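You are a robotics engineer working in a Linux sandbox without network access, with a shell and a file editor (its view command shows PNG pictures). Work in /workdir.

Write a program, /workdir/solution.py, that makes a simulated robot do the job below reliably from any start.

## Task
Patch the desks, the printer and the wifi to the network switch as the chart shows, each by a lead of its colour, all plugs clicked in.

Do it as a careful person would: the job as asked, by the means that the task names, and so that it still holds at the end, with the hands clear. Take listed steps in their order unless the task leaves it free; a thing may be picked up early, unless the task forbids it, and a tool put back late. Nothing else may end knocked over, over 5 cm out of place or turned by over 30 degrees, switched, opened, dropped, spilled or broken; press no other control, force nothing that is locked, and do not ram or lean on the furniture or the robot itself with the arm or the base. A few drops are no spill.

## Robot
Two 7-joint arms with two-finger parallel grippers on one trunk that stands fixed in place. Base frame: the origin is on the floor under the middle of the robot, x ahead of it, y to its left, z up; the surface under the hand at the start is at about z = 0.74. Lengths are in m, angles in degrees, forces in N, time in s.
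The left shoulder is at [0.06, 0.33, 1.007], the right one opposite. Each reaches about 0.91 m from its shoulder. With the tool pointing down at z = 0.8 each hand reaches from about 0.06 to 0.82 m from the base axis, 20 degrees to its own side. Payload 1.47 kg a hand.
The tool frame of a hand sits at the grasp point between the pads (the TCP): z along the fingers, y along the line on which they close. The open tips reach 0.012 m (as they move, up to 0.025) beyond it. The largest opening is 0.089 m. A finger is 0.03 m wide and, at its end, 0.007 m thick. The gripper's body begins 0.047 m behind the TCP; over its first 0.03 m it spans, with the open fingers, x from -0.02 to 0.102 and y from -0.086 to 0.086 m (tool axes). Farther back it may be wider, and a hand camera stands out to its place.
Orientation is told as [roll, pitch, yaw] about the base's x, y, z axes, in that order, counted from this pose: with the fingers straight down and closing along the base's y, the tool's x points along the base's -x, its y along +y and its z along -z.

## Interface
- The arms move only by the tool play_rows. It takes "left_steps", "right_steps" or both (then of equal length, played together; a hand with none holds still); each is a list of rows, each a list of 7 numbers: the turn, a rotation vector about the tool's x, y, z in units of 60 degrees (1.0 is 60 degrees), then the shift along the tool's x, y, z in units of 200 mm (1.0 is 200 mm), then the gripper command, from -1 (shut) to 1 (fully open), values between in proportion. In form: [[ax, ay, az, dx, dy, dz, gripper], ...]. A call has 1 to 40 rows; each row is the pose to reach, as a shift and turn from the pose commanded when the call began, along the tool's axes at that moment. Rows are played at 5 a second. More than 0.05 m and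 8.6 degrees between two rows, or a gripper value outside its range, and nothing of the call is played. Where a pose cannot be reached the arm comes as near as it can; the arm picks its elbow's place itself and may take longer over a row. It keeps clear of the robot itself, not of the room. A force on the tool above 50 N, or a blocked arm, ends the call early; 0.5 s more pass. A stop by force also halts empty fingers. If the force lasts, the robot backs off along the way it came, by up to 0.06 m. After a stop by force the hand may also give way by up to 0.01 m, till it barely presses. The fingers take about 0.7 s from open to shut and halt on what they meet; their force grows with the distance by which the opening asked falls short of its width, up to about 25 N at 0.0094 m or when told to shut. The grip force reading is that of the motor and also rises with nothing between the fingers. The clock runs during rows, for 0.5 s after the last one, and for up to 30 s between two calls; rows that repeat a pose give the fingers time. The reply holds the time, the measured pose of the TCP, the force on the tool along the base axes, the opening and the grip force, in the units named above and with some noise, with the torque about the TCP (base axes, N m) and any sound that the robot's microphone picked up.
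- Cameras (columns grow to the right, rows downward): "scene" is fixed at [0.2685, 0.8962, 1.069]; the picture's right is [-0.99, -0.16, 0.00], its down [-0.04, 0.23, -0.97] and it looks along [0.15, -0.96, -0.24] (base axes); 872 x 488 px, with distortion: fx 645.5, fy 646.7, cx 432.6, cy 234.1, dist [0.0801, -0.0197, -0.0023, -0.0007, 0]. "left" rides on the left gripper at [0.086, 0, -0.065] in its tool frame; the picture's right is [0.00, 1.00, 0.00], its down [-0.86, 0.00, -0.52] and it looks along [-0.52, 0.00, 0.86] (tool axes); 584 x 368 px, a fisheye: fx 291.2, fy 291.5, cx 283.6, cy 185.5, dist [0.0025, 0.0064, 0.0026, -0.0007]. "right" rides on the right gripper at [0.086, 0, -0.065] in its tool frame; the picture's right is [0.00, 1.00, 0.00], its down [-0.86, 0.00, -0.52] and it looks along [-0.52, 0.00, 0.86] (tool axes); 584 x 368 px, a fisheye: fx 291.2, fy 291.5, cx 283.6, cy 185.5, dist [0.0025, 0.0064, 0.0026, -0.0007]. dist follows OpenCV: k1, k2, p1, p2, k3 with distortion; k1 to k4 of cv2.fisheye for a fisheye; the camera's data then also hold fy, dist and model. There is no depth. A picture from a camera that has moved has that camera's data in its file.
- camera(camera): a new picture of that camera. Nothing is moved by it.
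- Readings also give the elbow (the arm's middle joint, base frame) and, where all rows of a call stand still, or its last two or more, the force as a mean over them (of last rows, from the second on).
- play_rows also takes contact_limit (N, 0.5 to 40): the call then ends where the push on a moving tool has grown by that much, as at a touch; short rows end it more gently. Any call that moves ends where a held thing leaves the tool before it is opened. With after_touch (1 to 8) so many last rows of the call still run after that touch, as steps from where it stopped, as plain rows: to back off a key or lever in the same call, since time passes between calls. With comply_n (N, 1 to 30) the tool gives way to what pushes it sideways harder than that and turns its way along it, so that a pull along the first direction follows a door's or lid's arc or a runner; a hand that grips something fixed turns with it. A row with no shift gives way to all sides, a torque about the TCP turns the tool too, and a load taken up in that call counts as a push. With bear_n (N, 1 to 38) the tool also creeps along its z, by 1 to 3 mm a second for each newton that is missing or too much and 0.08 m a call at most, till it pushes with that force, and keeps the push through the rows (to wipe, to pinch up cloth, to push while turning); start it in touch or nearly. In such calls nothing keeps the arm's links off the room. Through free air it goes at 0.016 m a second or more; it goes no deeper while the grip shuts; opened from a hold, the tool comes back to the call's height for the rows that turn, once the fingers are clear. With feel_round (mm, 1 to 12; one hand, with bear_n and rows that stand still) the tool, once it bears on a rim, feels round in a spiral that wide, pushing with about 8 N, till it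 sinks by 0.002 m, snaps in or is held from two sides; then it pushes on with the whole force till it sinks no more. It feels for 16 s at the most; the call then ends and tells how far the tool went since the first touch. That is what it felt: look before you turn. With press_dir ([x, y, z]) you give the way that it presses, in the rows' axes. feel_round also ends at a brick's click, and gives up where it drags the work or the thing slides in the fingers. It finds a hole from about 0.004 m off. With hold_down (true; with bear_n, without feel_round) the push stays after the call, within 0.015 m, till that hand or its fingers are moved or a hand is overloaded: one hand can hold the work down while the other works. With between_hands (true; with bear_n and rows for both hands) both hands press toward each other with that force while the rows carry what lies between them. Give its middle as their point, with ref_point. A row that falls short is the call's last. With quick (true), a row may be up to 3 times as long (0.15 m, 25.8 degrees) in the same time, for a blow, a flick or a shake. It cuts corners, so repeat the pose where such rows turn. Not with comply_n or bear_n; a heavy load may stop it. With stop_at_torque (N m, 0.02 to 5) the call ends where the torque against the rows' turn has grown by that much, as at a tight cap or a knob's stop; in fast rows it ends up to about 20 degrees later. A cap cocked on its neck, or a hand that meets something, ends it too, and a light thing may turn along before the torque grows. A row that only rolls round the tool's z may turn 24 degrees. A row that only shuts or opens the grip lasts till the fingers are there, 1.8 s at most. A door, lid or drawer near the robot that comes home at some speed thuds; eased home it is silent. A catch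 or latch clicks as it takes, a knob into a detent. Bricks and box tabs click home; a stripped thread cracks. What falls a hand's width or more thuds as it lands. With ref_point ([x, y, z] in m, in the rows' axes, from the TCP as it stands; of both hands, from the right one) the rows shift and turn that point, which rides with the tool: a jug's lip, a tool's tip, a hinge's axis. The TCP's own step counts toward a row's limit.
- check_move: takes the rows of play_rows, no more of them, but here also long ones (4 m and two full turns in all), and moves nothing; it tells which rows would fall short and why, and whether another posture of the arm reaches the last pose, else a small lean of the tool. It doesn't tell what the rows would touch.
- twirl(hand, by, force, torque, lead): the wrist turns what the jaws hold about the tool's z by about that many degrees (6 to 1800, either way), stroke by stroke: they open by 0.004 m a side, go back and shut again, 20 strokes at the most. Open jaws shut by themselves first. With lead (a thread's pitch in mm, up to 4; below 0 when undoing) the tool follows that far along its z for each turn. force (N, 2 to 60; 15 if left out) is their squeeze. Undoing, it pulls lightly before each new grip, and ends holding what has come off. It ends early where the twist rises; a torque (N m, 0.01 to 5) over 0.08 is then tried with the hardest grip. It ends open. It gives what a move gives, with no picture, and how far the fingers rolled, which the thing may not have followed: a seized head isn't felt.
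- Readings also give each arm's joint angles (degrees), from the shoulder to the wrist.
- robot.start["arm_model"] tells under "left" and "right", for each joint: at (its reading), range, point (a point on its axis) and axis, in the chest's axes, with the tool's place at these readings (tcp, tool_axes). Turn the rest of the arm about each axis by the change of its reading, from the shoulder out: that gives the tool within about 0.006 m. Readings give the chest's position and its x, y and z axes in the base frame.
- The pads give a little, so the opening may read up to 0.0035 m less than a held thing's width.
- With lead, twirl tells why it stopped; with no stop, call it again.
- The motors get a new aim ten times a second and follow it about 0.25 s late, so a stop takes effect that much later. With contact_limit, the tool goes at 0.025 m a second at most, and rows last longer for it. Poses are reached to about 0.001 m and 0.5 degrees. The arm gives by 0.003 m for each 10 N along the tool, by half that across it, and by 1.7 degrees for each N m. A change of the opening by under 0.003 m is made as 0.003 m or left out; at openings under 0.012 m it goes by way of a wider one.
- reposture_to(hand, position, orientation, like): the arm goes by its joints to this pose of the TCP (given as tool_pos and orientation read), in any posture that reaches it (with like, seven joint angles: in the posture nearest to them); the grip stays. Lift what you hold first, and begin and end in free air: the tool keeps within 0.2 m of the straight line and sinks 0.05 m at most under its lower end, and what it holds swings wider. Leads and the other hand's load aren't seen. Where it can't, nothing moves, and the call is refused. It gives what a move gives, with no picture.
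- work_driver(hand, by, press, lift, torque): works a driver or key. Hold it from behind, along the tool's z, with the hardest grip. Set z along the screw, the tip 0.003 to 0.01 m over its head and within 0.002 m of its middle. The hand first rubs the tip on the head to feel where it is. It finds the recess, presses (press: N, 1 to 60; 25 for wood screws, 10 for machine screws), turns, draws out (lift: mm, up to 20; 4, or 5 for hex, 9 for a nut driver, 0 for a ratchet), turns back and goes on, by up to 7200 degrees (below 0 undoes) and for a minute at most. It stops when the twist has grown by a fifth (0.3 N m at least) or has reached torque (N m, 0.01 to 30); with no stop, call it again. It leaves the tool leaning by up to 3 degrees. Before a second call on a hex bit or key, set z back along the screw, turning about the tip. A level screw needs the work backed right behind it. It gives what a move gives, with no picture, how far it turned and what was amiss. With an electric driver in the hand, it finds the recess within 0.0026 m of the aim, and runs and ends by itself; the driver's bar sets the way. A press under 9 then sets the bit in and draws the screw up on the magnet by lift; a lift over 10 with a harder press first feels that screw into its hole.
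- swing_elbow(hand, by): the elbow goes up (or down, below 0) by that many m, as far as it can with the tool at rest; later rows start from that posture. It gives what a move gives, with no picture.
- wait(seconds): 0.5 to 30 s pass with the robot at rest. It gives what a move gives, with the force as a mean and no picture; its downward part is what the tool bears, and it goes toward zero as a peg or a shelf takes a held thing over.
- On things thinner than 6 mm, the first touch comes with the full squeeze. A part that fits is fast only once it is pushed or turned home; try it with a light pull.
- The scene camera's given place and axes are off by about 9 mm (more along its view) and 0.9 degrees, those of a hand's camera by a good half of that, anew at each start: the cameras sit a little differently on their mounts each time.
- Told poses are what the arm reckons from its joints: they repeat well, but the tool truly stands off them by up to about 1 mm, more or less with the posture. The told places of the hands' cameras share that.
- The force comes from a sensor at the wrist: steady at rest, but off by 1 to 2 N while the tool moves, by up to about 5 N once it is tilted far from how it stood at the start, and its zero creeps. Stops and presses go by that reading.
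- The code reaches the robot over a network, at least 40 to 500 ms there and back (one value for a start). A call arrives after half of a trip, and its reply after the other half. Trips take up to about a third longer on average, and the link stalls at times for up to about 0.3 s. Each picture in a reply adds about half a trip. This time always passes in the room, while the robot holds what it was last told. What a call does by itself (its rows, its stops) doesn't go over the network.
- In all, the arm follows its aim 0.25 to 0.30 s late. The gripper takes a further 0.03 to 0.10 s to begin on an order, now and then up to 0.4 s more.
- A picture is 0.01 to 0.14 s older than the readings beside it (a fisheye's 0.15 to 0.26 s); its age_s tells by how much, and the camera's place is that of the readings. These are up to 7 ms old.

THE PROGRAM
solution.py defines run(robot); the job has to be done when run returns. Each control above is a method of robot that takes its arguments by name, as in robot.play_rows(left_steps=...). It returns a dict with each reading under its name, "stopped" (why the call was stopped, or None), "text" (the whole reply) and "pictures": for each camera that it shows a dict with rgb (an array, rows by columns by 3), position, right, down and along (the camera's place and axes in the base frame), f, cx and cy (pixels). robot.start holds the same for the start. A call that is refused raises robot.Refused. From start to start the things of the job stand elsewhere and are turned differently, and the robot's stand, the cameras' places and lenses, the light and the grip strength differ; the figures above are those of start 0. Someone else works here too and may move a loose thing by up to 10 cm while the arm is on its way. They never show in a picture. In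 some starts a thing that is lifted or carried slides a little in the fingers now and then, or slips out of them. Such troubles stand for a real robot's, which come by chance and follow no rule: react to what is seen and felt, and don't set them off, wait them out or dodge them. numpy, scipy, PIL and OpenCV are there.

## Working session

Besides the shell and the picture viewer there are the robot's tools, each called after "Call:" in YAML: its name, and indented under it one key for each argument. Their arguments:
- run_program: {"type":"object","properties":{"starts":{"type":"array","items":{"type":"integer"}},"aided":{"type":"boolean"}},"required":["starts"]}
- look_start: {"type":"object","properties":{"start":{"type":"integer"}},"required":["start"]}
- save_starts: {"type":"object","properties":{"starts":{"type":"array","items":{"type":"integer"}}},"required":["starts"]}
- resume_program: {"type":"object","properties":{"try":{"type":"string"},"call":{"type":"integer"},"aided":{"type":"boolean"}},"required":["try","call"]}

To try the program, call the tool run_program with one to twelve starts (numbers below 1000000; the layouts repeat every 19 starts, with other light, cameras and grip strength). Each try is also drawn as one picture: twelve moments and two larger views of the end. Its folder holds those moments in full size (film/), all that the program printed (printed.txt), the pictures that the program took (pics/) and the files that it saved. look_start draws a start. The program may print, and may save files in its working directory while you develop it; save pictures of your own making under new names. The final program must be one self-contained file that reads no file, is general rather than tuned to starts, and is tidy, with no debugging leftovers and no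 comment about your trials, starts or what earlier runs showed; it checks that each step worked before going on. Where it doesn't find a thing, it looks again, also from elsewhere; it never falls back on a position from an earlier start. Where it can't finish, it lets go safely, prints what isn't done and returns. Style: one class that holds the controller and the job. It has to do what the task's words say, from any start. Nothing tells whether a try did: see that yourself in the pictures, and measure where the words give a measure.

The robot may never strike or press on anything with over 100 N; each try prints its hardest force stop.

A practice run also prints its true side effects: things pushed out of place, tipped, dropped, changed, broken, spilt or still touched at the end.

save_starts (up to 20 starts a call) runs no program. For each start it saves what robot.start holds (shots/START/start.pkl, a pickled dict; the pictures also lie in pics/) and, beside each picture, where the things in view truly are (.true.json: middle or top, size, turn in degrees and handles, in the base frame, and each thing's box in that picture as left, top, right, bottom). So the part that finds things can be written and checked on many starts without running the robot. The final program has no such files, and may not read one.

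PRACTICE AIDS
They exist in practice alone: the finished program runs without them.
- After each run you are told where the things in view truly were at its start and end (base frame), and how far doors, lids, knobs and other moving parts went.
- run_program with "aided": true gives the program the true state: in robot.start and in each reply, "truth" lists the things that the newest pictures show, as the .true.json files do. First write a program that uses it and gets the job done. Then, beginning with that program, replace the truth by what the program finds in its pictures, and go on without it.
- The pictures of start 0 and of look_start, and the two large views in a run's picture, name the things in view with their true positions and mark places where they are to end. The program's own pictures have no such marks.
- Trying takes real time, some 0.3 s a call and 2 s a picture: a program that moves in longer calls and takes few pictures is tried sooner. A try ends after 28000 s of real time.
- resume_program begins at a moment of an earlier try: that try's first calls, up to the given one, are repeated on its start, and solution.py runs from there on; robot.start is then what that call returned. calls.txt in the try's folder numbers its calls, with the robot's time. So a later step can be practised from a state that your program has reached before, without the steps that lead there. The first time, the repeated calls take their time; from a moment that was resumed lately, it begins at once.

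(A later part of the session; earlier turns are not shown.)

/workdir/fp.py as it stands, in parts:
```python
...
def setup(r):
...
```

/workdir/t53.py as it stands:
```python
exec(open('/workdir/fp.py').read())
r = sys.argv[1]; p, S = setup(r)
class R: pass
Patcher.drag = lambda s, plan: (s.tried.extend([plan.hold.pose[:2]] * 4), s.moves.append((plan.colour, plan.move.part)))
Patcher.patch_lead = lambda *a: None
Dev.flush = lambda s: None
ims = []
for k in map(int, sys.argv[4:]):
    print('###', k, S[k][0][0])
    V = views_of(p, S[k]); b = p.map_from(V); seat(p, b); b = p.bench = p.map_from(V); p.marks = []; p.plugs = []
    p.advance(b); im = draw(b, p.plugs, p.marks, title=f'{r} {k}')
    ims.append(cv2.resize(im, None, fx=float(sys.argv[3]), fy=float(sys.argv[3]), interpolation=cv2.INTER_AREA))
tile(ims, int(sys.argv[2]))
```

Call:
run_program:
  starts: [192,196,197,199,200,201,202,203,205,207,208]

```text
start 192: the program ran to its end; ended at 1545 s after 989 calls; force stops 0; side effects: none; picture: runs/039_start192/film.png
truly, at the start (base frame, m): blue patch lead middle [0.431, 0.081, 0.743]; blue plug middle [0.553, 0.116, 0.746], turned -83.0 degrees; blue plug middle [0.558, 0.076, 0.746], turned -83.0 degrees; blue patch lead middle [0.369, -0.111, 0.747]; blue plug middle [0.495, -0.135, 0.747], turned -109.0 degrees; blue plug middle [0.473, -0.187, 0.747], turned -116.0 degrees; blue patch lead middle [0.307, 0.374, 0.743]; blue plug middle [0.434, 0.376, 0.746], turned -98.0 degrees; blue plug middle [0.428, 0.336, 0.746], turned -98.0 degrees; green patch lead middle [0.36, -0.134, 0.757]; green plug middle [0.453, -0.048, 0.748], turned -138.0 degrees; green plug middle [0.481, -0.101, 0.748], turned 17.0 degrees; green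 patch lead middle [0.359, 0.126, 0.743]; green plug middle [0.47, 0.188, 0.746], turned -69.0 degrees; green plug middle [0.483, 0.15, 0.746], turned -71.0 degrees; green patch lead middle [0.37, -0.237, 0.743]
truly, at the end (base frame, m): blue patch lead middle [0.5, 0.064, 0.763]; blue plug middle [0.588, 0.227, 0.779], turned -89.0 degrees; blue plug middle [0.588, -0.098, 0.78], turned -92.0 degrees; blue patch lead middle [0.48, 0.133, 0.764]; blue plug middle [0.588, 0.255, 0.78], turned -89.0 degrees; blue plug middle [0.588, 0.014, 0.78], turned -90.0 degrees; blue patch lead middle [0.5, 0.12, 0.766]; blue plug middle [0.588, 0.283, 0.78], turned -89.0 degrees; blue plug middle [0.588, -0.042, 0.78], turned -91.0 degrees; green patch lead middle [0.475, 0.036, 0.768]; green plug middle [0.588, -0.071, 0.78], turned 90.0 degrees; green plug middle [0.588, 0.143, 0.78], turned 91.0 degrees; green patch lead middle [0.499, 0.009, 0.76]; green plug middle [0.588, 0.171, 0.779], turned -88.0 degrees; green plug middle [0.587, -0.154, 0.78], turned -93.0 degrees; green patch lead middle [0.475, 0.092, 0.767]

start 196: the program ran to its end; ended at 1955 s after 1120 calls; force stops 0; side effects: none; picture: runs/039_start196/film.png
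truly, at the start (base frame, m): blue patch lead middle [0.418, 0.071, 0.743]; blue plug middle [0.536, 0.116, 0.746], turned -78.0 degrees; blue plug middle [0.545, 0.077, 0.746], turned -78.0 degrees; blue patch lead middle [0.561, -0.189, 0.743]; blue plug middle [0.64, -0.23, 0.746], turned -77.0 degrees; blue plug middle [0.65, -0.269, 0.746], turned -77.0 degrees; blue patch lead middle [0.565, 0.429, 0.743]; blue plug middle [0.691, 0.414, 0.746], turned -106.0 degrees; blue plug middle [0.68, 0.375, 0.746], turned -106.0 degrees; green patch lead middle [0.481, -0.158, 0.745]; green plug middle [0.59, -0.12, 0.746], turned -59.0 degrees; green plug middle [0.611, -0.154, 0.746], turned -59.0 degrees; green patch lead middle [0.378, 0.166, 0.743]; green plug middle [0.498, 0.208, 0.746], turned -80.0 degrees; green plug middle [0.505, 0.168, 0.746], turned -80.0 degrees; green patch lead middle [0.412, -0.208, 0.743]
truly, at the end (base frame, m): blue patch lead middle [0.552, 0.064, 0.762]; blue plug middle [0.638, 0.227, 0.78], turned -88.0 degrees; blue plug middle [0.638, -0.099, 0.779], turned -90.0 degrees; blue patch lead middle [0.557, 0.127, 0.761]; blue plug middle [0.638, 0.283, 0.78], turned -88.0 degrees; blue plug middle [0.638, -0.042, 0.78], turned -91.0 degrees; blue patch lead middle [0.529, 0.135, 0.765]; blue plug middle [0.638, 0.255, 0.78], turned -89.0 degrees; blue plug middle [0.638, 0.013, 0.78], turned -90.0 degrees; green patch lead middle [0.527, 0.051, 0.764]; green plug middle [0.638, 0.143, 0.78], turned -90.0 degrees; green plug middle [0.637, -0.07, 0.78], turned -91.0 degrees; green patch lead middle [0.551, 0.008, 0.76]; green plug middle [0.638, 0.171, 0.78], turned -88.0 degrees; green plug middle [0.638, -0.154, 0.78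], turned -91.0 degrees; green patch lead middle [0.525, 0.092, 0.763]

start 197: the program ran to its end; ended at 2890 s after 1883 calls; force stops 0; side effects: net blue lead3 a on the floor; net blue lead3 b on the floor; picture: runs/039_start197/film.png
truly, at the start (base frame, m): blue patch lead middle [0.386, 0.221, 0.745]; blue plug middle [0.502, 0.158, 0.746], turned -125.0 degrees; blue plug middle [0.462, 0.122, 0.746], turned -131.0 degrees; blue patch lead middle [0.412, -0.08, 0.743]; blue plug middle [0.541, -0.089, 0.746], turned -116.0 degrees; blue plug middle [0.523, -0.125, 0.746], turned -116.0 degrees; blue patch lead middle [0.502, 0.399, 0.743]; blue plug middle [0.613, 0.459, 0.746], turned -69.0 degrees; blue plug middle [0.627, 0.422, 0.746], turned -69.0 degrees; green patch lead middle [0.353, -0.025, 0.743]; green plug middle [0.48, -0.014, 0.746], turned -94.0 degrees; green plug middle [0.477, -0.054, 0.746], turned -94.0 degrees; green patch lead middle [0.351, 0.265, 0.744]; green plug middle [0.475, 0.247, 0.746], turned -109.0 degrees; green plug middle [0.469, 0.217, 0.747], turned -104.0 degrees; green patch lead middle [0.494, -0.284, 0.743]
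truly, at the end (base frame, m): blue patch lead middle [0.5, 0.175, 0.761]; blue plug middle [0.588, 0.333, 0.78], turned -88.0 degrees; blue plug middle [0.588, 0.008, 0.78], turned -92.0 degrees; blue patch lead middle [0.502, 0.116, 0.761]; blue plug middle [0.588, 0.277, 0.78], turned -88.0 degrees; blue plug middle [0.587, -0.048, 0.78], turned -93.0 degrees; green patch lead middle [0.5, 0.058, 0.761]; green plug middle [0.588, 0.221, 0.78], turned -88.0 degrees; green plug middle [0.588, -0.104, 0.78], turned -92.0 degrees; green patch lead middle [0.477, 0.139, 0.761]; green plug middle [0.588, 0.249, 0.78], turned -88.0 degrees; green plug middle [0.588, 0.036, 0.78], turned -92.0 degrees; green patch lead middle [0.476, 0.088, 0.765]; green plug middle [0.588, 0.193, 0.78], turned -88.0 degrees; green plug middle [0.587, -0.02, 0.78], turned -92.0 degrees; yellow patch lead middle [0.49, 0.016, 0.767]
Not done: the blue lead from panel port 2 to switch port 1.

start 199: the program ran to its end; ended at 1379 s after 848 calls; force stops 0; side effects: none; picture: runs/039_start199/film.png
truly, at the start (base frame, m): blue patch lead middle [0.407, 0.159, 0.743]; blue plug middle [0.533, 0.173, 0.746], turned -93.0 degrees; blue plug middle [0.531, 0.133, 0.746], turned -93.0 degrees; blue patch lead middle [0.473, -0.081, 0.743]; blue plug middle [0.6, -0.078, 0.746], turned -97.0 degrees; blue plug middle [0.595, -0.118, 0.746], turned -97.0 degrees; blue patch lead middle [0.437, 0.462, 0.743]; blue plug middle [0.563, 0.45, 0.746], turned -104.0 degrees; blue plug middle [0.553, 0.412, 0.746], turned -104.0 degrees; green patch lead middle [0.462, -0.01, 0.743]; green plug middle [0.588, 0.001, 0.746], turned -94.0 degrees; green plug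 middle [0.585, -0.039, 0.746], turned -94.0 degrees; green patch lead middle [0.433, 0.247, 0.743]; green plug middle [0.56, 0.251, 0.746], turned -97.0 degrees; green plug middle [0.555, 0.212, 0.746], turned -97.0 degrees; green patch lead middle [0.455, -0.294, 0.743]
truly, at the end (base frame, m): blue patch lead middle [0.551, 0.169, 0.761]; blue plug middle [0.638, 0.332, 0.78], turned -87.0 degrees; blue plug middle [0.638, 0.008, 0.779], turned -91.0 degrees; blue patch lead middle [0.55, 0.112, 0.764]; blue plug middle [0.638, 0.277, 0.779], turned -88.0 degrees; blue plug middle [0.638, -0.048, 0.78], turned -91.0 degrees; blue patch lead middle [0.529, 0.184, 0.762]; blue plug middle [0.638, 0.305, 0.78], turned -89.0 degrees; blue plug middle [0.638, 0.064, 0.78], turned -92.0 degrees; green patch lead middle [0.525, 0.087, 0.765]; green plug middle [0.638, 0.193, 0.78], turned -90.0 degrees; green plug middle [0.638, -0.021, 0.78], turned -90.0 degrees; green patch lead middle [0.548, 0.057, 0.766]; green plug middle [0.637, 0.22, 0.779], turned -87.0 degrees; green plug middle [0.638, -0.104, 0.78], turned -91.0 degrees; green patch lead middle [0.525, 0.142, 0.764]

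start 200: the program ran to its end; ended at 1924 s after 993 calls; force stops 0; side effects: none; picture: runs/039_start200/film.png
truly, at the start (base frame, m): blue patch lead middle [0.419, 0.067, 0.743]; blue plug middle [0.541, 0.105, 0.746], turned -81.0 degrees; blue plug middle [0.546, 0.066, 0.746], turned -82.0 degrees; blue patch lead middle [0.407, -0.217, 0.743]; blue plug middle [0.499, -0.13, 0.746], turned -55.0 degrees; blue plug middle [0.522, -0.163, 0.746], turned -55.0 degrees; blue patch lead middle [0.528, 0.296, 0.758]; blue plug middle [0.621, 0.379, 0.748], turned -138.0 degrees; blue plug middle [0.643, 0.346, 0.747], turned -71.0 degrees; green patch lead middle [0.452, -0.074, 0.743]; green plug middle [0.577, -0.048, 0.746], turned -87.0 degrees; green plug middle [0.579, -0.088, 0.746], turned -87.0 degrees; green patch lead middle [0.432, 0.143, 0.743]; green plug middle [0.553, 0.181, 0.746], turned -81.0 degrees; green plug middle [0.559, 0.142, 0.746], turned -81.0 degrees; green patch lead middle [0.537, -0.258, 0.743]
truly, at the end (base frame, m): blue patch lead middle [0.55, 0.064, 0.764]; blue plug middle [0.638, 0.227, 0.779], turned -89.0 degrees; blue plug middle [0.638, -0.098, 0.78], turned -91.0 degrees; blue patch lead middle [0.549, 0.121, 0.766]; blue plug middle [0.638, 0.283, 0.78], turned -89.0 degrees; blue plug middle [0.637, -0.042, 0.779], turned -93.0 degrees; blue patch lead middle [0.545, 0.135, 0.774]; blue plug middle [0.638, 0.255, 0.779], turned 90.0 degrees; blue plug middle [0.637, 0.014, 0.78], turned 89.0 degrees; green patch lead middle [0.55, 0.008, 0.761]; green plug middle [0.638, 0.171, 0.78], turned -89.0 degrees; green plug middle [0.638, -0.154, 0.779], turned -92.0 degrees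; green patch lead middle [0.525, 0.036, 0.763]; green plug middle [0.638, 0.143, 0.78], turned -90.0 degrees; green plug middle [0.638, -0.07, 0.78], turned -91.0 degrees; green patch lead middle [0.525, 0.091, 0.765]

start 201: the program ran to its end; ended at 1407 s after 792 calls; force stops 0; side effects: none; picture: runs/039_start201/film.png
truly, at the start (base frame, m): blue patch lead middle [0.292, 0.146, 0.743]; blue plug middle [0.414, 0.113, 0.746], turned -114.0 degrees; blue plug middle [0.397, 0.076, 0.746], turned -114.0 degrees; blue patch lead middle [0.427, -0.24, 0.745]; blue plug middle [0.552, -0.242, 0.746], turned -101.0 degrees; blue plug middle [0.544, -0.281, 0.746], turned -101.0 degrees; blue patch lead middle [0.458, 0.434, 0.743]; blue plug middle [0.578, 0.395, 0.746], turned -117.0 degrees; blue plug middle [0.561, 0.36, 0.746], turned -117.0 degrees; green patch lead middle [0.303, -0.081, 0.743]; green plug middle [0.43, -0.062, 0.746], turned -88.0 degrees; green plug middle [0.428, -0.102, 0.746], turned -92.0 degrees; green patch lead middle [0.316, 0.211, 0.743]; green plug middle [0.443, 0.198, 0.746], turned -105.0 degrees; green plug middle [0.432, 0.159, 0.746], turned -105.0 degrees; green patch lead middle [0.356, -0.175, 0.743]
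truly, at the end (base frame, m): blue patch lead middle [0.45, 0.064, 0.762]; blue plug middle [0.538, 0.227, 0.78], turned -88.0 degrees; blue plug middle [0.538, -0.098, 0.78], turned -92.0 degrees; blue patch lead middle [0.428, 0.133, 0.764]; blue plug middle [0.538, 0.255, 0.78], turned -90.0 degrees; blue plug middle [0.538, 0.014, 0.78], turned -91.0 degrees; blue patch lead middle [0.45, 0.121, 0.767]; blue plug middle [0.538, 0.283, 0.78], turned -89.0 degrees; blue plug middle [0.538, -0.042, 0.78], turned -91.0 degrees; green patch lead middle [0.426, 0.037, 0.76]; green plug middle [0.538, 0.143, 0.78], turned -89.0 degrees; green plug middle [0.538, -0.07, 0.78], turned -91.0 degrees; green patch lead middle [0.45, 0.009, 0.761]; green plug middle [0.538, 0.171, 0.78], turned -88.0 degrees; green plug middle [0.538, -0.154, 0.78], turned -92.0 degrees; green patch lead middle [0.425, 0.092, 0.765]

start 202: the program ran to its end; ended at 5673 s after 3254 calls; force stops 0; side effects: none; picture: runs/039_start202/film.png
truly, at the start (base frame, m): blue patch lead middle [0.334, 0.085, 0.743]; blue plug middle [0.457, 0.114, 0.746], turned -85.0 degrees; blue plug middle [0.46, 0.075, 0.746], turned -86.0 degrees; blue patch lead middle [0.366, -0.17, 0.744]; blue plug middle [0.49, -0.145, 0.746], turned -84.0 degrees; blue plug middle [0.493, -0.183, 0.746], turned -89.0 degrees; blue patch lead middle [0.454, 0.291, 0.746]; blue plug middle [0.546, 0.374, 0.746], turned -50.0 degrees; blue plug middle [0.571, 0.343, 0.746], turned -50.0 degrees; green patch lead middle [0.346, -0.072, 0.746]; green plug middle [0.466, -0.044, 0.75], turned 108.0 degrees; green plug middle [0.471, -0.073, 0.746], turned 88.0 degrees; green patch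 lead middle [0.337, 0.173, 0.743]; green plug middle [0.463, 0.194, 0.746], turned -89.0 degrees; green plug middle [0.463, 0.154, 0.746], turned -90.0 degrees; green patch lead middle [0.362, -0.231, 0.743]
truly, at the end (base frame, m): blue patch lead middle [0.449, 0.062, 0.763]; blue plug middle [0.537, 0.226, 0.78], turned -87.0 degrees; blue plug middle [0.538, -0.098, 0.78], turned -92.0 degrees; blue patch lead middle [0.451, 0.12, 0.759]; blue plug middle [0.538, 0.283, 0.78], turned -88.0 degrees; blue plug middle [0.538, -0.042, 0.78], turned -92.0 degrees; blue patch lead middle [0.429, 0.139, 0.766]; blue plug middle [0.538, 0.254, 0.78], turned -88.0 degrees; blue plug middle [0.538, 0.014, 0.78], turned -92.0 degrees; green patch lead middle [0.467, 0.009, 0.769]; green plug middle [0.538, 0.171, 0.779], turned 92.0 degrees; green plug middle [0.537, -0.154, 0.779], turned 87.0 degrees; green patch lead middle [0.265, 0.028, 0.745]; green plug middle [0.324, 0.147, 0.747], turned -30.0 degrees; green plug middle [0.32, 0.045, 0.758], turned 79.0 degrees; green patch lead middle [0.425, 0.092, 0.762]
Not done: the green lead from panel port 6 to switch port 4.

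start 203: the program ran to its end; ended at 2666 s after 1563 calls; force stops 0; side effects: none; picture: runs/039_start203/film.png
truly, at the start (base frame, m): blue patch lead middle [0.367, 0.151, 0.748]; blue plug middle [0.48, 0.096, 0.747], turned -126.0 degrees; blue plug middle [0.447, 0.047, 0.748], turned -136.0 degrees; blue patch lead middle [0.472, -0.178, 0.743]; blue plug middle [0.594, -0.143, 0.746], turned -83.0 degrees; blue plug middle [0.599, -0.182, 0.746], turned -83.0 degrees; blue patch lead middle [0.529, 0.339, 0.743]; blue plug middle [0.653, 0.365, 0.746], turned -87.0 degrees; blue plug middle [0.655, 0.325, 0.746], turned -87.0 degrees; green patch lead middle [0.429, -0.068, 0.743]; green plug middle [0.554, -0.05, 0.746], turned -91.0 degrees; green plug middle [0.554, -0.09, 0.746], turned -91.0 degrees; green patch lead middle [0.432, 0.139, 0.746]; green plug middle [0.55, 0.123, 0.747], turned -107.0 degrees; green plug middle [0.56, 0.143, 0.746], turned -84.0 degrees; green patch lead middle [0.43, -0.26, 0.743]
truly, at the end (base frame, m): blue patch lead middle [0.548, 0.066, 0.76]; blue plug middle [0.638, 0.227, 0.78], turned -88.0 degrees; blue plug middle [0.638, -0.098, 0.78], turned -92.0 degrees; blue patch lead middle [0.549, 0.12, 0.761]; blue plug middle [0.638, 0.283, 0.78], turned -88.0 degrees; blue plug middle [0.638, -0.042, 0.78], turned -92.0 degrees; blue patch lead middle [0.529, 0.133, 0.762]; blue plug middle [0.638, 0.255, 0.78], turned -88.0 degrees; blue plug middle [0.638, 0.014, 0.78], turned -92.0 degrees; green patch lead middle [0.549, 0.009, 0.763]; green plug middle [0.638, 0.171, 0.78], turned -88.0 degrees; green plug middle [0.638, -0.154, 0.78], turned -92.0 degrees; green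 patch lead middle [0.529, 0.106, 0.77]; green plug middle [0.638, -0.015, 0.78], turned 90.0 degrees; green plug middle [0.638, 0.199, 0.78], turned 90.0 degrees; green patch lead middle [0.525, 0.035, 0.761]

start 205: the program ran to its end; ended at 1828 s after 1054 calls; force stops 0; side effects: none; picture: runs/039_start205/film.png
truly, at the start (base frame, m): blue patch lead middle [0.31, 0.139, 0.743]; blue plug middle [0.436, 0.159, 0.746], turned -90.0 degrees; blue plug middle [0.436, 0.119, 0.746], turned -90.0 degrees; blue patch lead middle [0.473, -0.119, 0.749]; blue plug middle [0.553, -0.182, 0.746], turned -101.0 degrees; blue plug middle [0.544, -0.22, 0.746], turned -102.0 degrees; blue patch lead middle [0.374, 0.444, 0.744]; blue plug middle [0.496, 0.446, 0.747], turned 95.0 degrees; blue plug middle [0.492, 0.404, 0.746], turned 68.0 degrees; green patch lead middle [0.348, -0.068, 0.744]; green plug middle [0.472, -0.045, 0.746], turned -92.0 degrees; green plug middle [0.473, -0.081, 0.746], turned -85.0 degrees; green patch lead middle [0.392, 0.198, 0.743]; green plug middle [0.515, 0.198, 0.746], turned -90.0 degrees; green plug middle [0.515, 0.158, 0.746], turned -90.0 degrees; green patch lead middle [0.356, -0.121, 0.744]
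truly, at the end (base frame, m): blue patch lead middle [0.451, 0.17, 0.762]; blue plug middle [0.538, 0.333, 0.78], turned -89.0 degrees; blue plug middle [0.538, 0.008, 0.78], turned -92.0 degrees; blue patch lead middle [0.457, 0.12, 0.766]; blue plug middle [0.538, 0.277, 0.78], turned -89.0 degrees; blue plug middle [0.538, -0.048, 0.78], turned -91.0 degrees; blue patch lead middle [0.429, 0.183, 0.766]; blue plug middle [0.538, 0.305, 0.78], turned -89.0 degrees; blue plug middle [0.538, 0.064, 0.78], turned -91.0 degrees; green patch lead middle [0.425, 0.086, 0.763]; green plug middle [0.538, 0.193, 0.78], turned -89.0 degrees; green plug middle [0.538, -0.021, 0.78], turned -90.0 degrees; green patch lead middle [0.445, 0.058, 0.764]; green plug middle [0.538, 0.221, 0.78], turned -88.0 degrees; green plug middle [0.538, -0.104, 0.78], turned -92.0 degrees; green patch lead middle [0.425, 0.141, 0.763]

start 207: the program ran to its end; ended at 1837 s after 987 calls; force stops 0; side effects: none; picture: runs/039_start207/film.png
truly, at the start (base frame, m): blue patch lead middle [0.427, 0.137, 0.743]; blue plug middle [0.554, 0.145, 0.746], turned -95.0 degrees; blue plug middle [0.55, 0.105, 0.746], turned -95.0 degrees; blue patch lead middle [0.46, -0.111, 0.744]; blue plug middle [0.587, -0.093, 0.746], turned -89.0 degrees; blue plug middle [0.584, -0.132, 0.746], turned -92.0 degrees; blue patch lead middle [0.416, 0.455, 0.743]; blue plug middle [0.532, 0.404, 0.746], turned -123.0 degrees; blue plug middle [0.51, 0.37, 0.746], turned -123.0 degrees; green patch lead middle [0.494, -0.006, 0.743]; green plug middle [0.621, -0.003, 0.746], turned -98.0 degrees; green plug middle [0.616, -0.043, 0.746], turned -98.0 degrees; green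 patch lead middle [0.501, 0.178, 0.743]; green plug middle [0.62, 0.193, 0.746], turned -78.0 degrees; green plug middle [0.628, 0.154, 0.746], turned -79.0 degrees; green patch lead middle [0.461, -0.166, 0.744]
truly, at the end (base frame, m): blue patch lead middle [0.601, 0.17, 0.761]; blue plug middle [0.688, 0.333, 0.78], turned -88.0 degrees; blue plug middle [0.688, 0.008, 0.78], turned -91.0 degrees; blue patch lead middle [0.579, 0.182, 0.768]; blue plug middle [0.688, 0.305, 0.78], turned -90.0 degrees; blue plug middle [0.688, 0.064, 0.78], turned -91.0 degrees; blue patch lead middle [0.6, 0.114, 0.768]; blue plug middle [0.688, 0.277, 0.78], turned -88.0 degrees; blue plug middle [0.688, -0.048, 0.78], turned -91.0 degrees; green patch lead middle [0.6, 0.059, 0.76]; green plug middle [0.688, 0.221, 0.78], turned -89.0 degrees; green plug middle [0.687, -0.104, 0.78], turned -93.0 degrees; green patch lead middle [0.576, 0.15, 0.761]; green plug middle [0.687, 0.249, 0.78], turned -88.0 degrees; green plug middle [0.688, 0.036, 0.78], turned -91.0 degrees; green patch lead middle [0.574, 0.086, 0.767]

start 208: the program ran to its end; ended at 1541 s after 881 calls; force stops 0; side effects: none; picture: runs/039_start208/film.png
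truly, at the start (base frame, m): blue patch lead middle [0.354, 0.082, 0.745]; blue plug middle [0.446, 0.175, 0.746], turned -55.0 degrees; blue plug middle [0.482, 0.108, 0.746], turned -68.0 degrees; blue patch lead middle [0.473, -0.206, 0.743]; blue plug middle [0.594, -0.176, 0.746], turned -87.0 degrees; blue plug middle [0.601, -0.217, 0.746], turned -85.0 degrees; blue patch lead middle [0.42, 0.374, 0.743]; blue plug middle [0.538, 0.421, 0.746], turned -77.0 degrees; blue plug middle [0.547, 0.382, 0.746], turned -77.0 degrees; green patch lead middle [0.426, -0.12, 0.743]; green plug middle [0.531, -0.077, 0.746], turned -53.0 degrees; green plug middle [0.555, -0.109, 0.746], turned -54.0 degrees; green patch lead middle [0.426, 0.101, 0.743]; green plug middle [0.541, 0.157, 0.746], turned -74.0 degrees; green plug middle [0.552, 0.118, 0.746], turned -74.0 degrees; green patch lead middle [0.323, -0.174, 0.744]
truly, at the end (base frame, m): blue patch lead middle [0.502, 0.17, 0.76]; blue plug middle [0.588, 0.333, 0.78], turned -89.0 degrees; blue plug middle [0.588, 0.008, 0.78], turned -92.0 degrees; blue patch lead middle [0.478, 0.183, 0.766]; blue plug middle [0.588, 0.305, 0.78], turned -89.0 degrees; blue plug middle [0.587, 0.063, 0.779], turned -90.0 degrees; blue patch lead middle [0.5, 0.114, 0.769]; blue plug middle [0.588, 0.277, 0.78], turned -88.0 degrees; blue plug middle [0.588, -0.049, 0.78], turned -90.0 degrees; green patch lead middle [0.501, 0.062, 0.761]; green plug middle [0.588, 0.221, 0.78], turned -89.0 degrees; green plug middle [0.588, -0.104, 0.78], turned -92.0 degrees; green patch lead middle [0.476, 0.141, 0.76]; green plug middle [0.588, 0.249, 0.78], turned -90.0 degrees; green plug middle [0.588, 0.035, 0.78],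 turned -90.0 degrees; green patch lead middle [0.475, 0.087, 0.765]
```

```bash
cd /workdir; cat t52.py; python3 - <<'EOF'
exec(open('/workdir/fp.py').read())
for r in ('039_197','039_202'):
    p,S=setup(r); print(r,len(S),[s[0][0] for s in S])
EOF
(python3 t52.py 039_197 4 0.45 $(seq 8 27) && cp tmp/a.png tmp/a197.png)
```

```text
exec(open('/workdir/fp.py').read())
r = sys.argv[1]; p, S = setup(r); print(len(S), 'surveys', [g[0][0] for g in S], p.middle)
ims = []
for k in map(int, sys.argv[4:]):
    b = p.map_from(views_of(p, S[k])); im = draw(b, title=f'{r} {k}')
    ims.append(cv2.resize(im, None, fx=float(sys.argv[3]), fy=float(sys.argv[3]), interpolation=cv2.INTER_AREA))
tile(ims, int(sys.argv[2]))
039_197 61 [39, 79, 194, 271, 355, 460, 492, 526, 601, 634, 712, 744, 819, 853, 885, 917, 948, 979, 1010, 1027, 1059, 1077, 1094, 1126, 1143, 1173, 1202, 1219, 1254, 1272, 1307, 1337, 1354, 1384, 1407, 1424, 1456, 1473, 1502, 1526, 1544, 1561, 1578, 1601, 1619, 1636, 1653, 1683, 1701, 1732, 1749, 1766, 1783, 1800, 1824, 1854, 1872, 1889, 1906, 1924, 1941]
039_202 64 [32, 124, 230, 263, 344, 379, 541, 578, 610, 642, 703, 737, 812, 889, 920, 981, 1041, 1072, 1132, 1164, 1197, 1228, 1295, 1367, 1439, 1465, 1496, 1528, 1565, 1596, 1656, 1747, 1780, 1817, 1899, 1930, 2012, 2044, 2105, 2136, 2196, 2228, 2260, 2349, 2380, 2412, 2510, 2547, 2579, 2669, 2705, 2736, 2769, 2845, 2876, 2907, 2938, 2998, 3029, 3060, 3241, 3258, 3275, 3312]
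61 surveys [39, 79, 194, 271, 355, 460, 492, 526, 601, 634, 712, 744, 819, 853, 885, 917, 948, 979, 1010, 1027, 1059, 1077, 1094, 1126, 1143, 1173, 1202, 1219, 1254, 1272, 1307, 1337, 1354, 1384, 1407, 1424, 1456, 1473, 1502, 1526, 1544, 1561, 1578, 1601, 1619, 1636, 1653, 1683, 1701, 1732, 1749, 1766, 1783, 1800, 1824, 1854, 1872, 1889, 1906, 1924, 1941] [0.599 0.101 0.74 ]
```

View /workdir/tmp/a197.png

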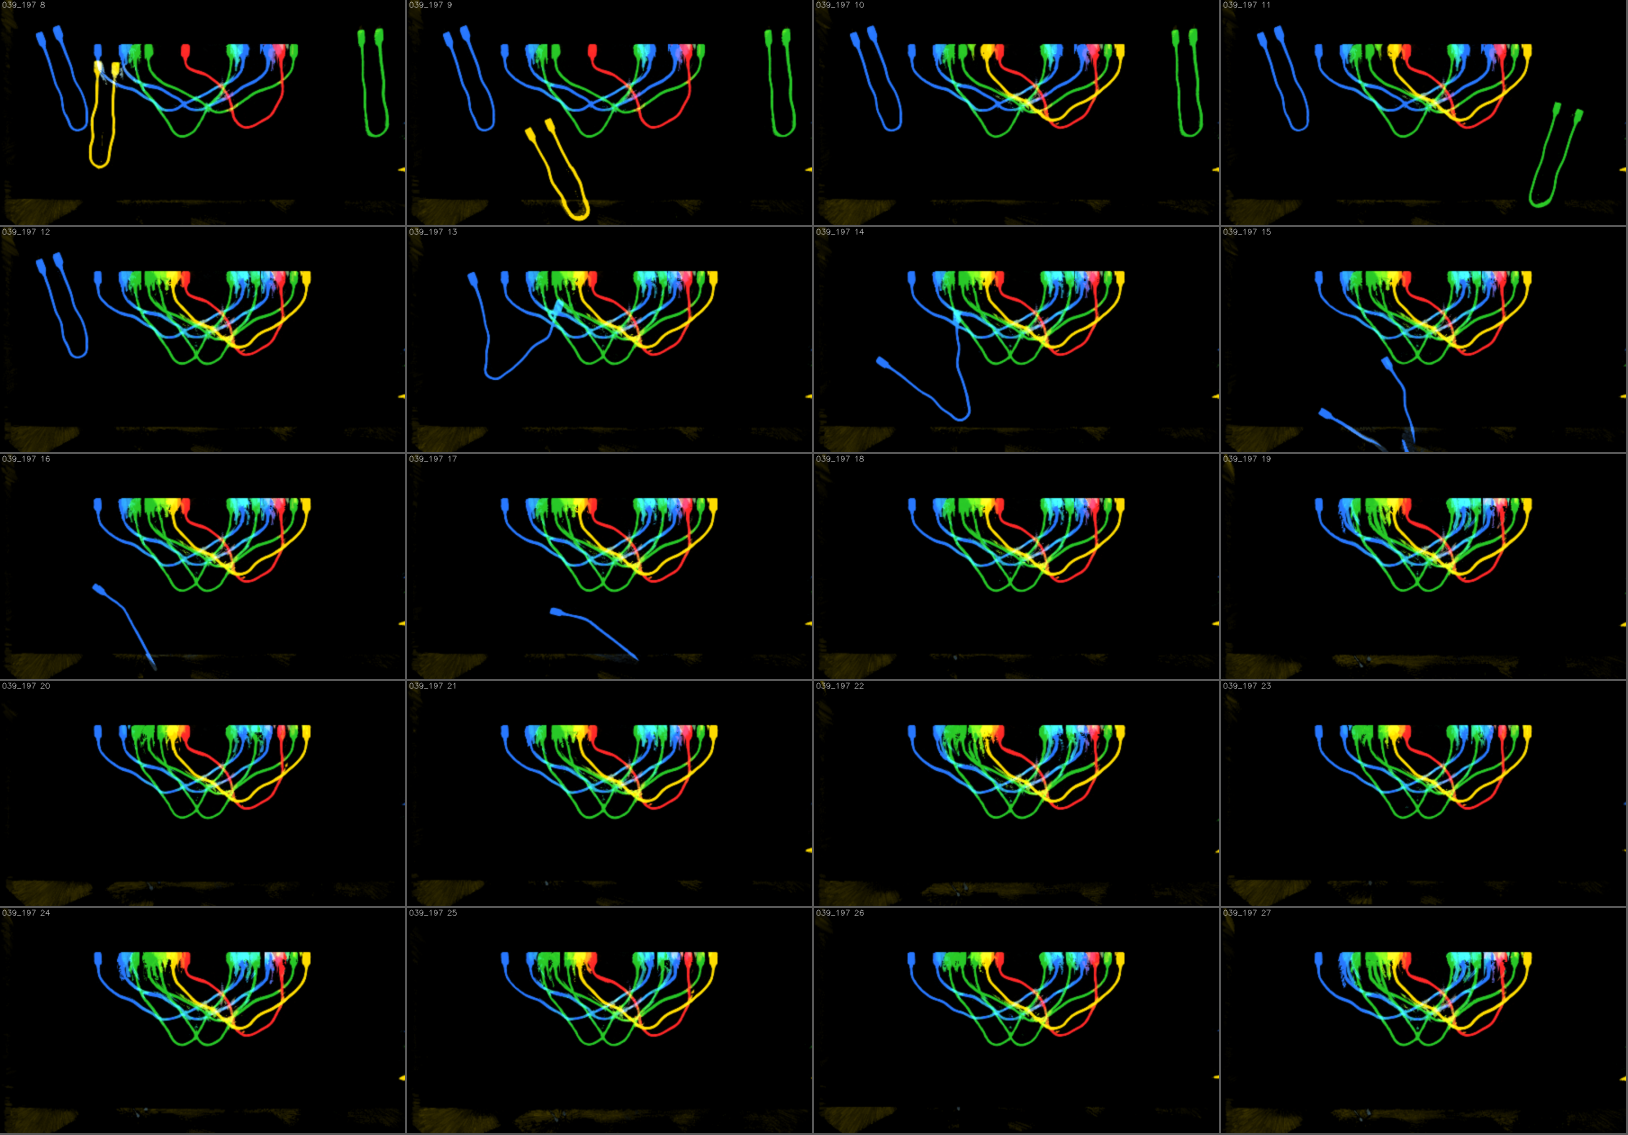

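```bash
cd /workdir && (python3 t53.py 039_197 3 0.6 12 13 14 15 16 17 | grep -E "###|under|lead |PATCH|DRAG|Error" | cut -c1-520; cp tmp/a.png tmp/a197.png) ; (python3 t52.py 039_202 5 0.38 $(seq 0 34) >/dev/null && cp tmp/a.png tmp/a202.png)
```

```text
### 12 819
  under
  lead blue cost=0.00 pickup=None job=False sure=True l:[0.6109 0.4584 0.7459 0.0 -1.1 20.5]/0.83 r:[0.6245 0.4206 0.7460 0.0 -1.1 20.6]/0.83
  DRAG swingr blue {hold={hand=left pose=[0.5421 0.3896 0.7635 0.0 0.0 197.6] opening=0.0200 core=0.0080 index=11 cost=1.3056} route=([0.5421 0.3896 0.8135 0.0 0.0 197.6], [0.5175 0.3040 0.8135 0.0 0.0 158.6], [0.4444 0.2529 0.8135 0.0 0.0 119.6]) cost=8.4436} PRED ([0.4918 0.1788 0.7460 0.0 -1.1 -57.4], [0.6109 0.4584 0.7459 0.0 -1.1 20.5])
### 13 853
  under
  lead blue cost=-0.16 pickup=None job=False sure=True l:[0.5819 0.4036 0.7459 0.0 -1.3 20.0]/0.81 r:[0.5186 0.2152 0.7514 0.0 1.7 -18.5]/0.55
  DRAG draw blue {hold={hand=left pose=[0.4744 0.3738 0.7635 0.0 0.0 14.0] opening=0.0200 core=0.0080 index=-21 cost=0.8631} route=([0.4744 0.3738 0.7835 0.0 0.0 14.0], [0.3945 0.3475 0.7835 0.0 0.0 24.6], [0.3110 0.3198 0.7835 0.0 0.0 35.2]) cost=1.7903} PRED ([0.4243 0.3415 0.7459 0.0 -1.3 28.3], [0.4196 0.2291 0.7514 0.0 1.7 14.3])
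### 14 885
  under
  lead blue cost=-2.96 pickup=None job=False sure=True l:[0.3975 0.3972 0.7463 0.0 -1.9 54.5]/0.80 r:[0.4989 0.2327 0.7533 0.0 5.0 1.1]/0.58
  DRAG draw blue {hold={hand=left pose=[0.2905 0.2081 0.7641 0.0 0.0 173.6] opening=0.0140 core=0.0080 index=3 cost=0.9589} route=([0.2905 0.2081 0.7841 0.0 0.0 173.6], [0.2431 0.1655 0.7841 0.0 0.0 176.5], [0.1956 0.1230 0.7841 0.0 0.0 179.4]) cost=5.4065} PRED ([0.3138 0.2998 0.7463 0.0 -1.9 50.3], [0.3932 0.2011 0.7533 0.0 5.0 15.2])
### 15 917
  under
  lead blue cost=-3.00 pickup=None job=False sure=True l:[0.2840 0.3187 0.7474 0.0 -3.4 58.9]/0.86 r:[0.3965 0.1819 0.7474 0.0 1.3 31.5]/0.73
  DRAG swingr blue {hold={hand=left pose=[0.3631 0.1600 0.7646 0.0 0.0 37.5] opening=0.0200 core=0.0080 index=3 cost=0.2533} route=([0.3631 0.1600 0.8146 0.0 0.0 37.5], [0.3686 0.2462 0.8146 0.0 0.0 57.5], [0.3567 0.3228 0.8146 0.0 0.0 77.5]) cost=14.6422} PRED ([0.3682 0.3610 0.7474 0.0 1.3 71.5], [0.3060 0.3926 0.7474 0.0 -3.4 66.7])
### 16 948
  under
  lead blue cost=0.00 pickup=None job=False sure=False l:[0.3971 0.3319 0.7470 0.0 1.8 53.3]/0.68 r:[0.3971 0.3319 0.7470 0.0 1.8 53.3]/0.68
  DRAG draw blue {hold={hand=left pose=[0.2975 0.2442 0.7673 0.0 0.0 27.3] opening=0.0200 core=0.0080 index=-15 cost=0.6279} route=([0.2975 0.2442 0.7873 0.0 0.0 27.3], [0.2968 0.1728 0.7873 0.0 0.0 40.6], [0.2929 0.0983 0.7873 0.0 0.0 53.9]) cost=9.8802} PRED ([0.3427 0.2212 0.7470 0.0 1.8 79.9], [0.3427 0.2212 0.7470 0.0 1.8 79.9])
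### 17 979
  under
  lead blue cost=0.00 pickup=None job=False sure=False l:[0.3461 0.2200 0.7478 0.0 -3.9 78.2]/0.66 r:[0.3461 0.2200 0.7478 0.0 -3.9 78.2]/0.66
  DRAG swingl blue {hold={hand=left pose=[0.3461 0.2200 0.7713 0.0 0.0 78.2] opening=0.0220 core=0.0160 index=-1 cost=2.9196} route=([0.3461 0.2200 0.8213 0.0 0.0 78.2], [0.3261 0.2303 0.8213 0.0 0.0 84.2], [0.3052 0.2384 0.8213 0.0 0.0 90.2]) cost=7.9885} PRED ([0.3052 0.2384 0.7478 0.0 -3.9 90.2], [0.3461 0.2200 0.7478 0.0 -3.9 78.2])
```

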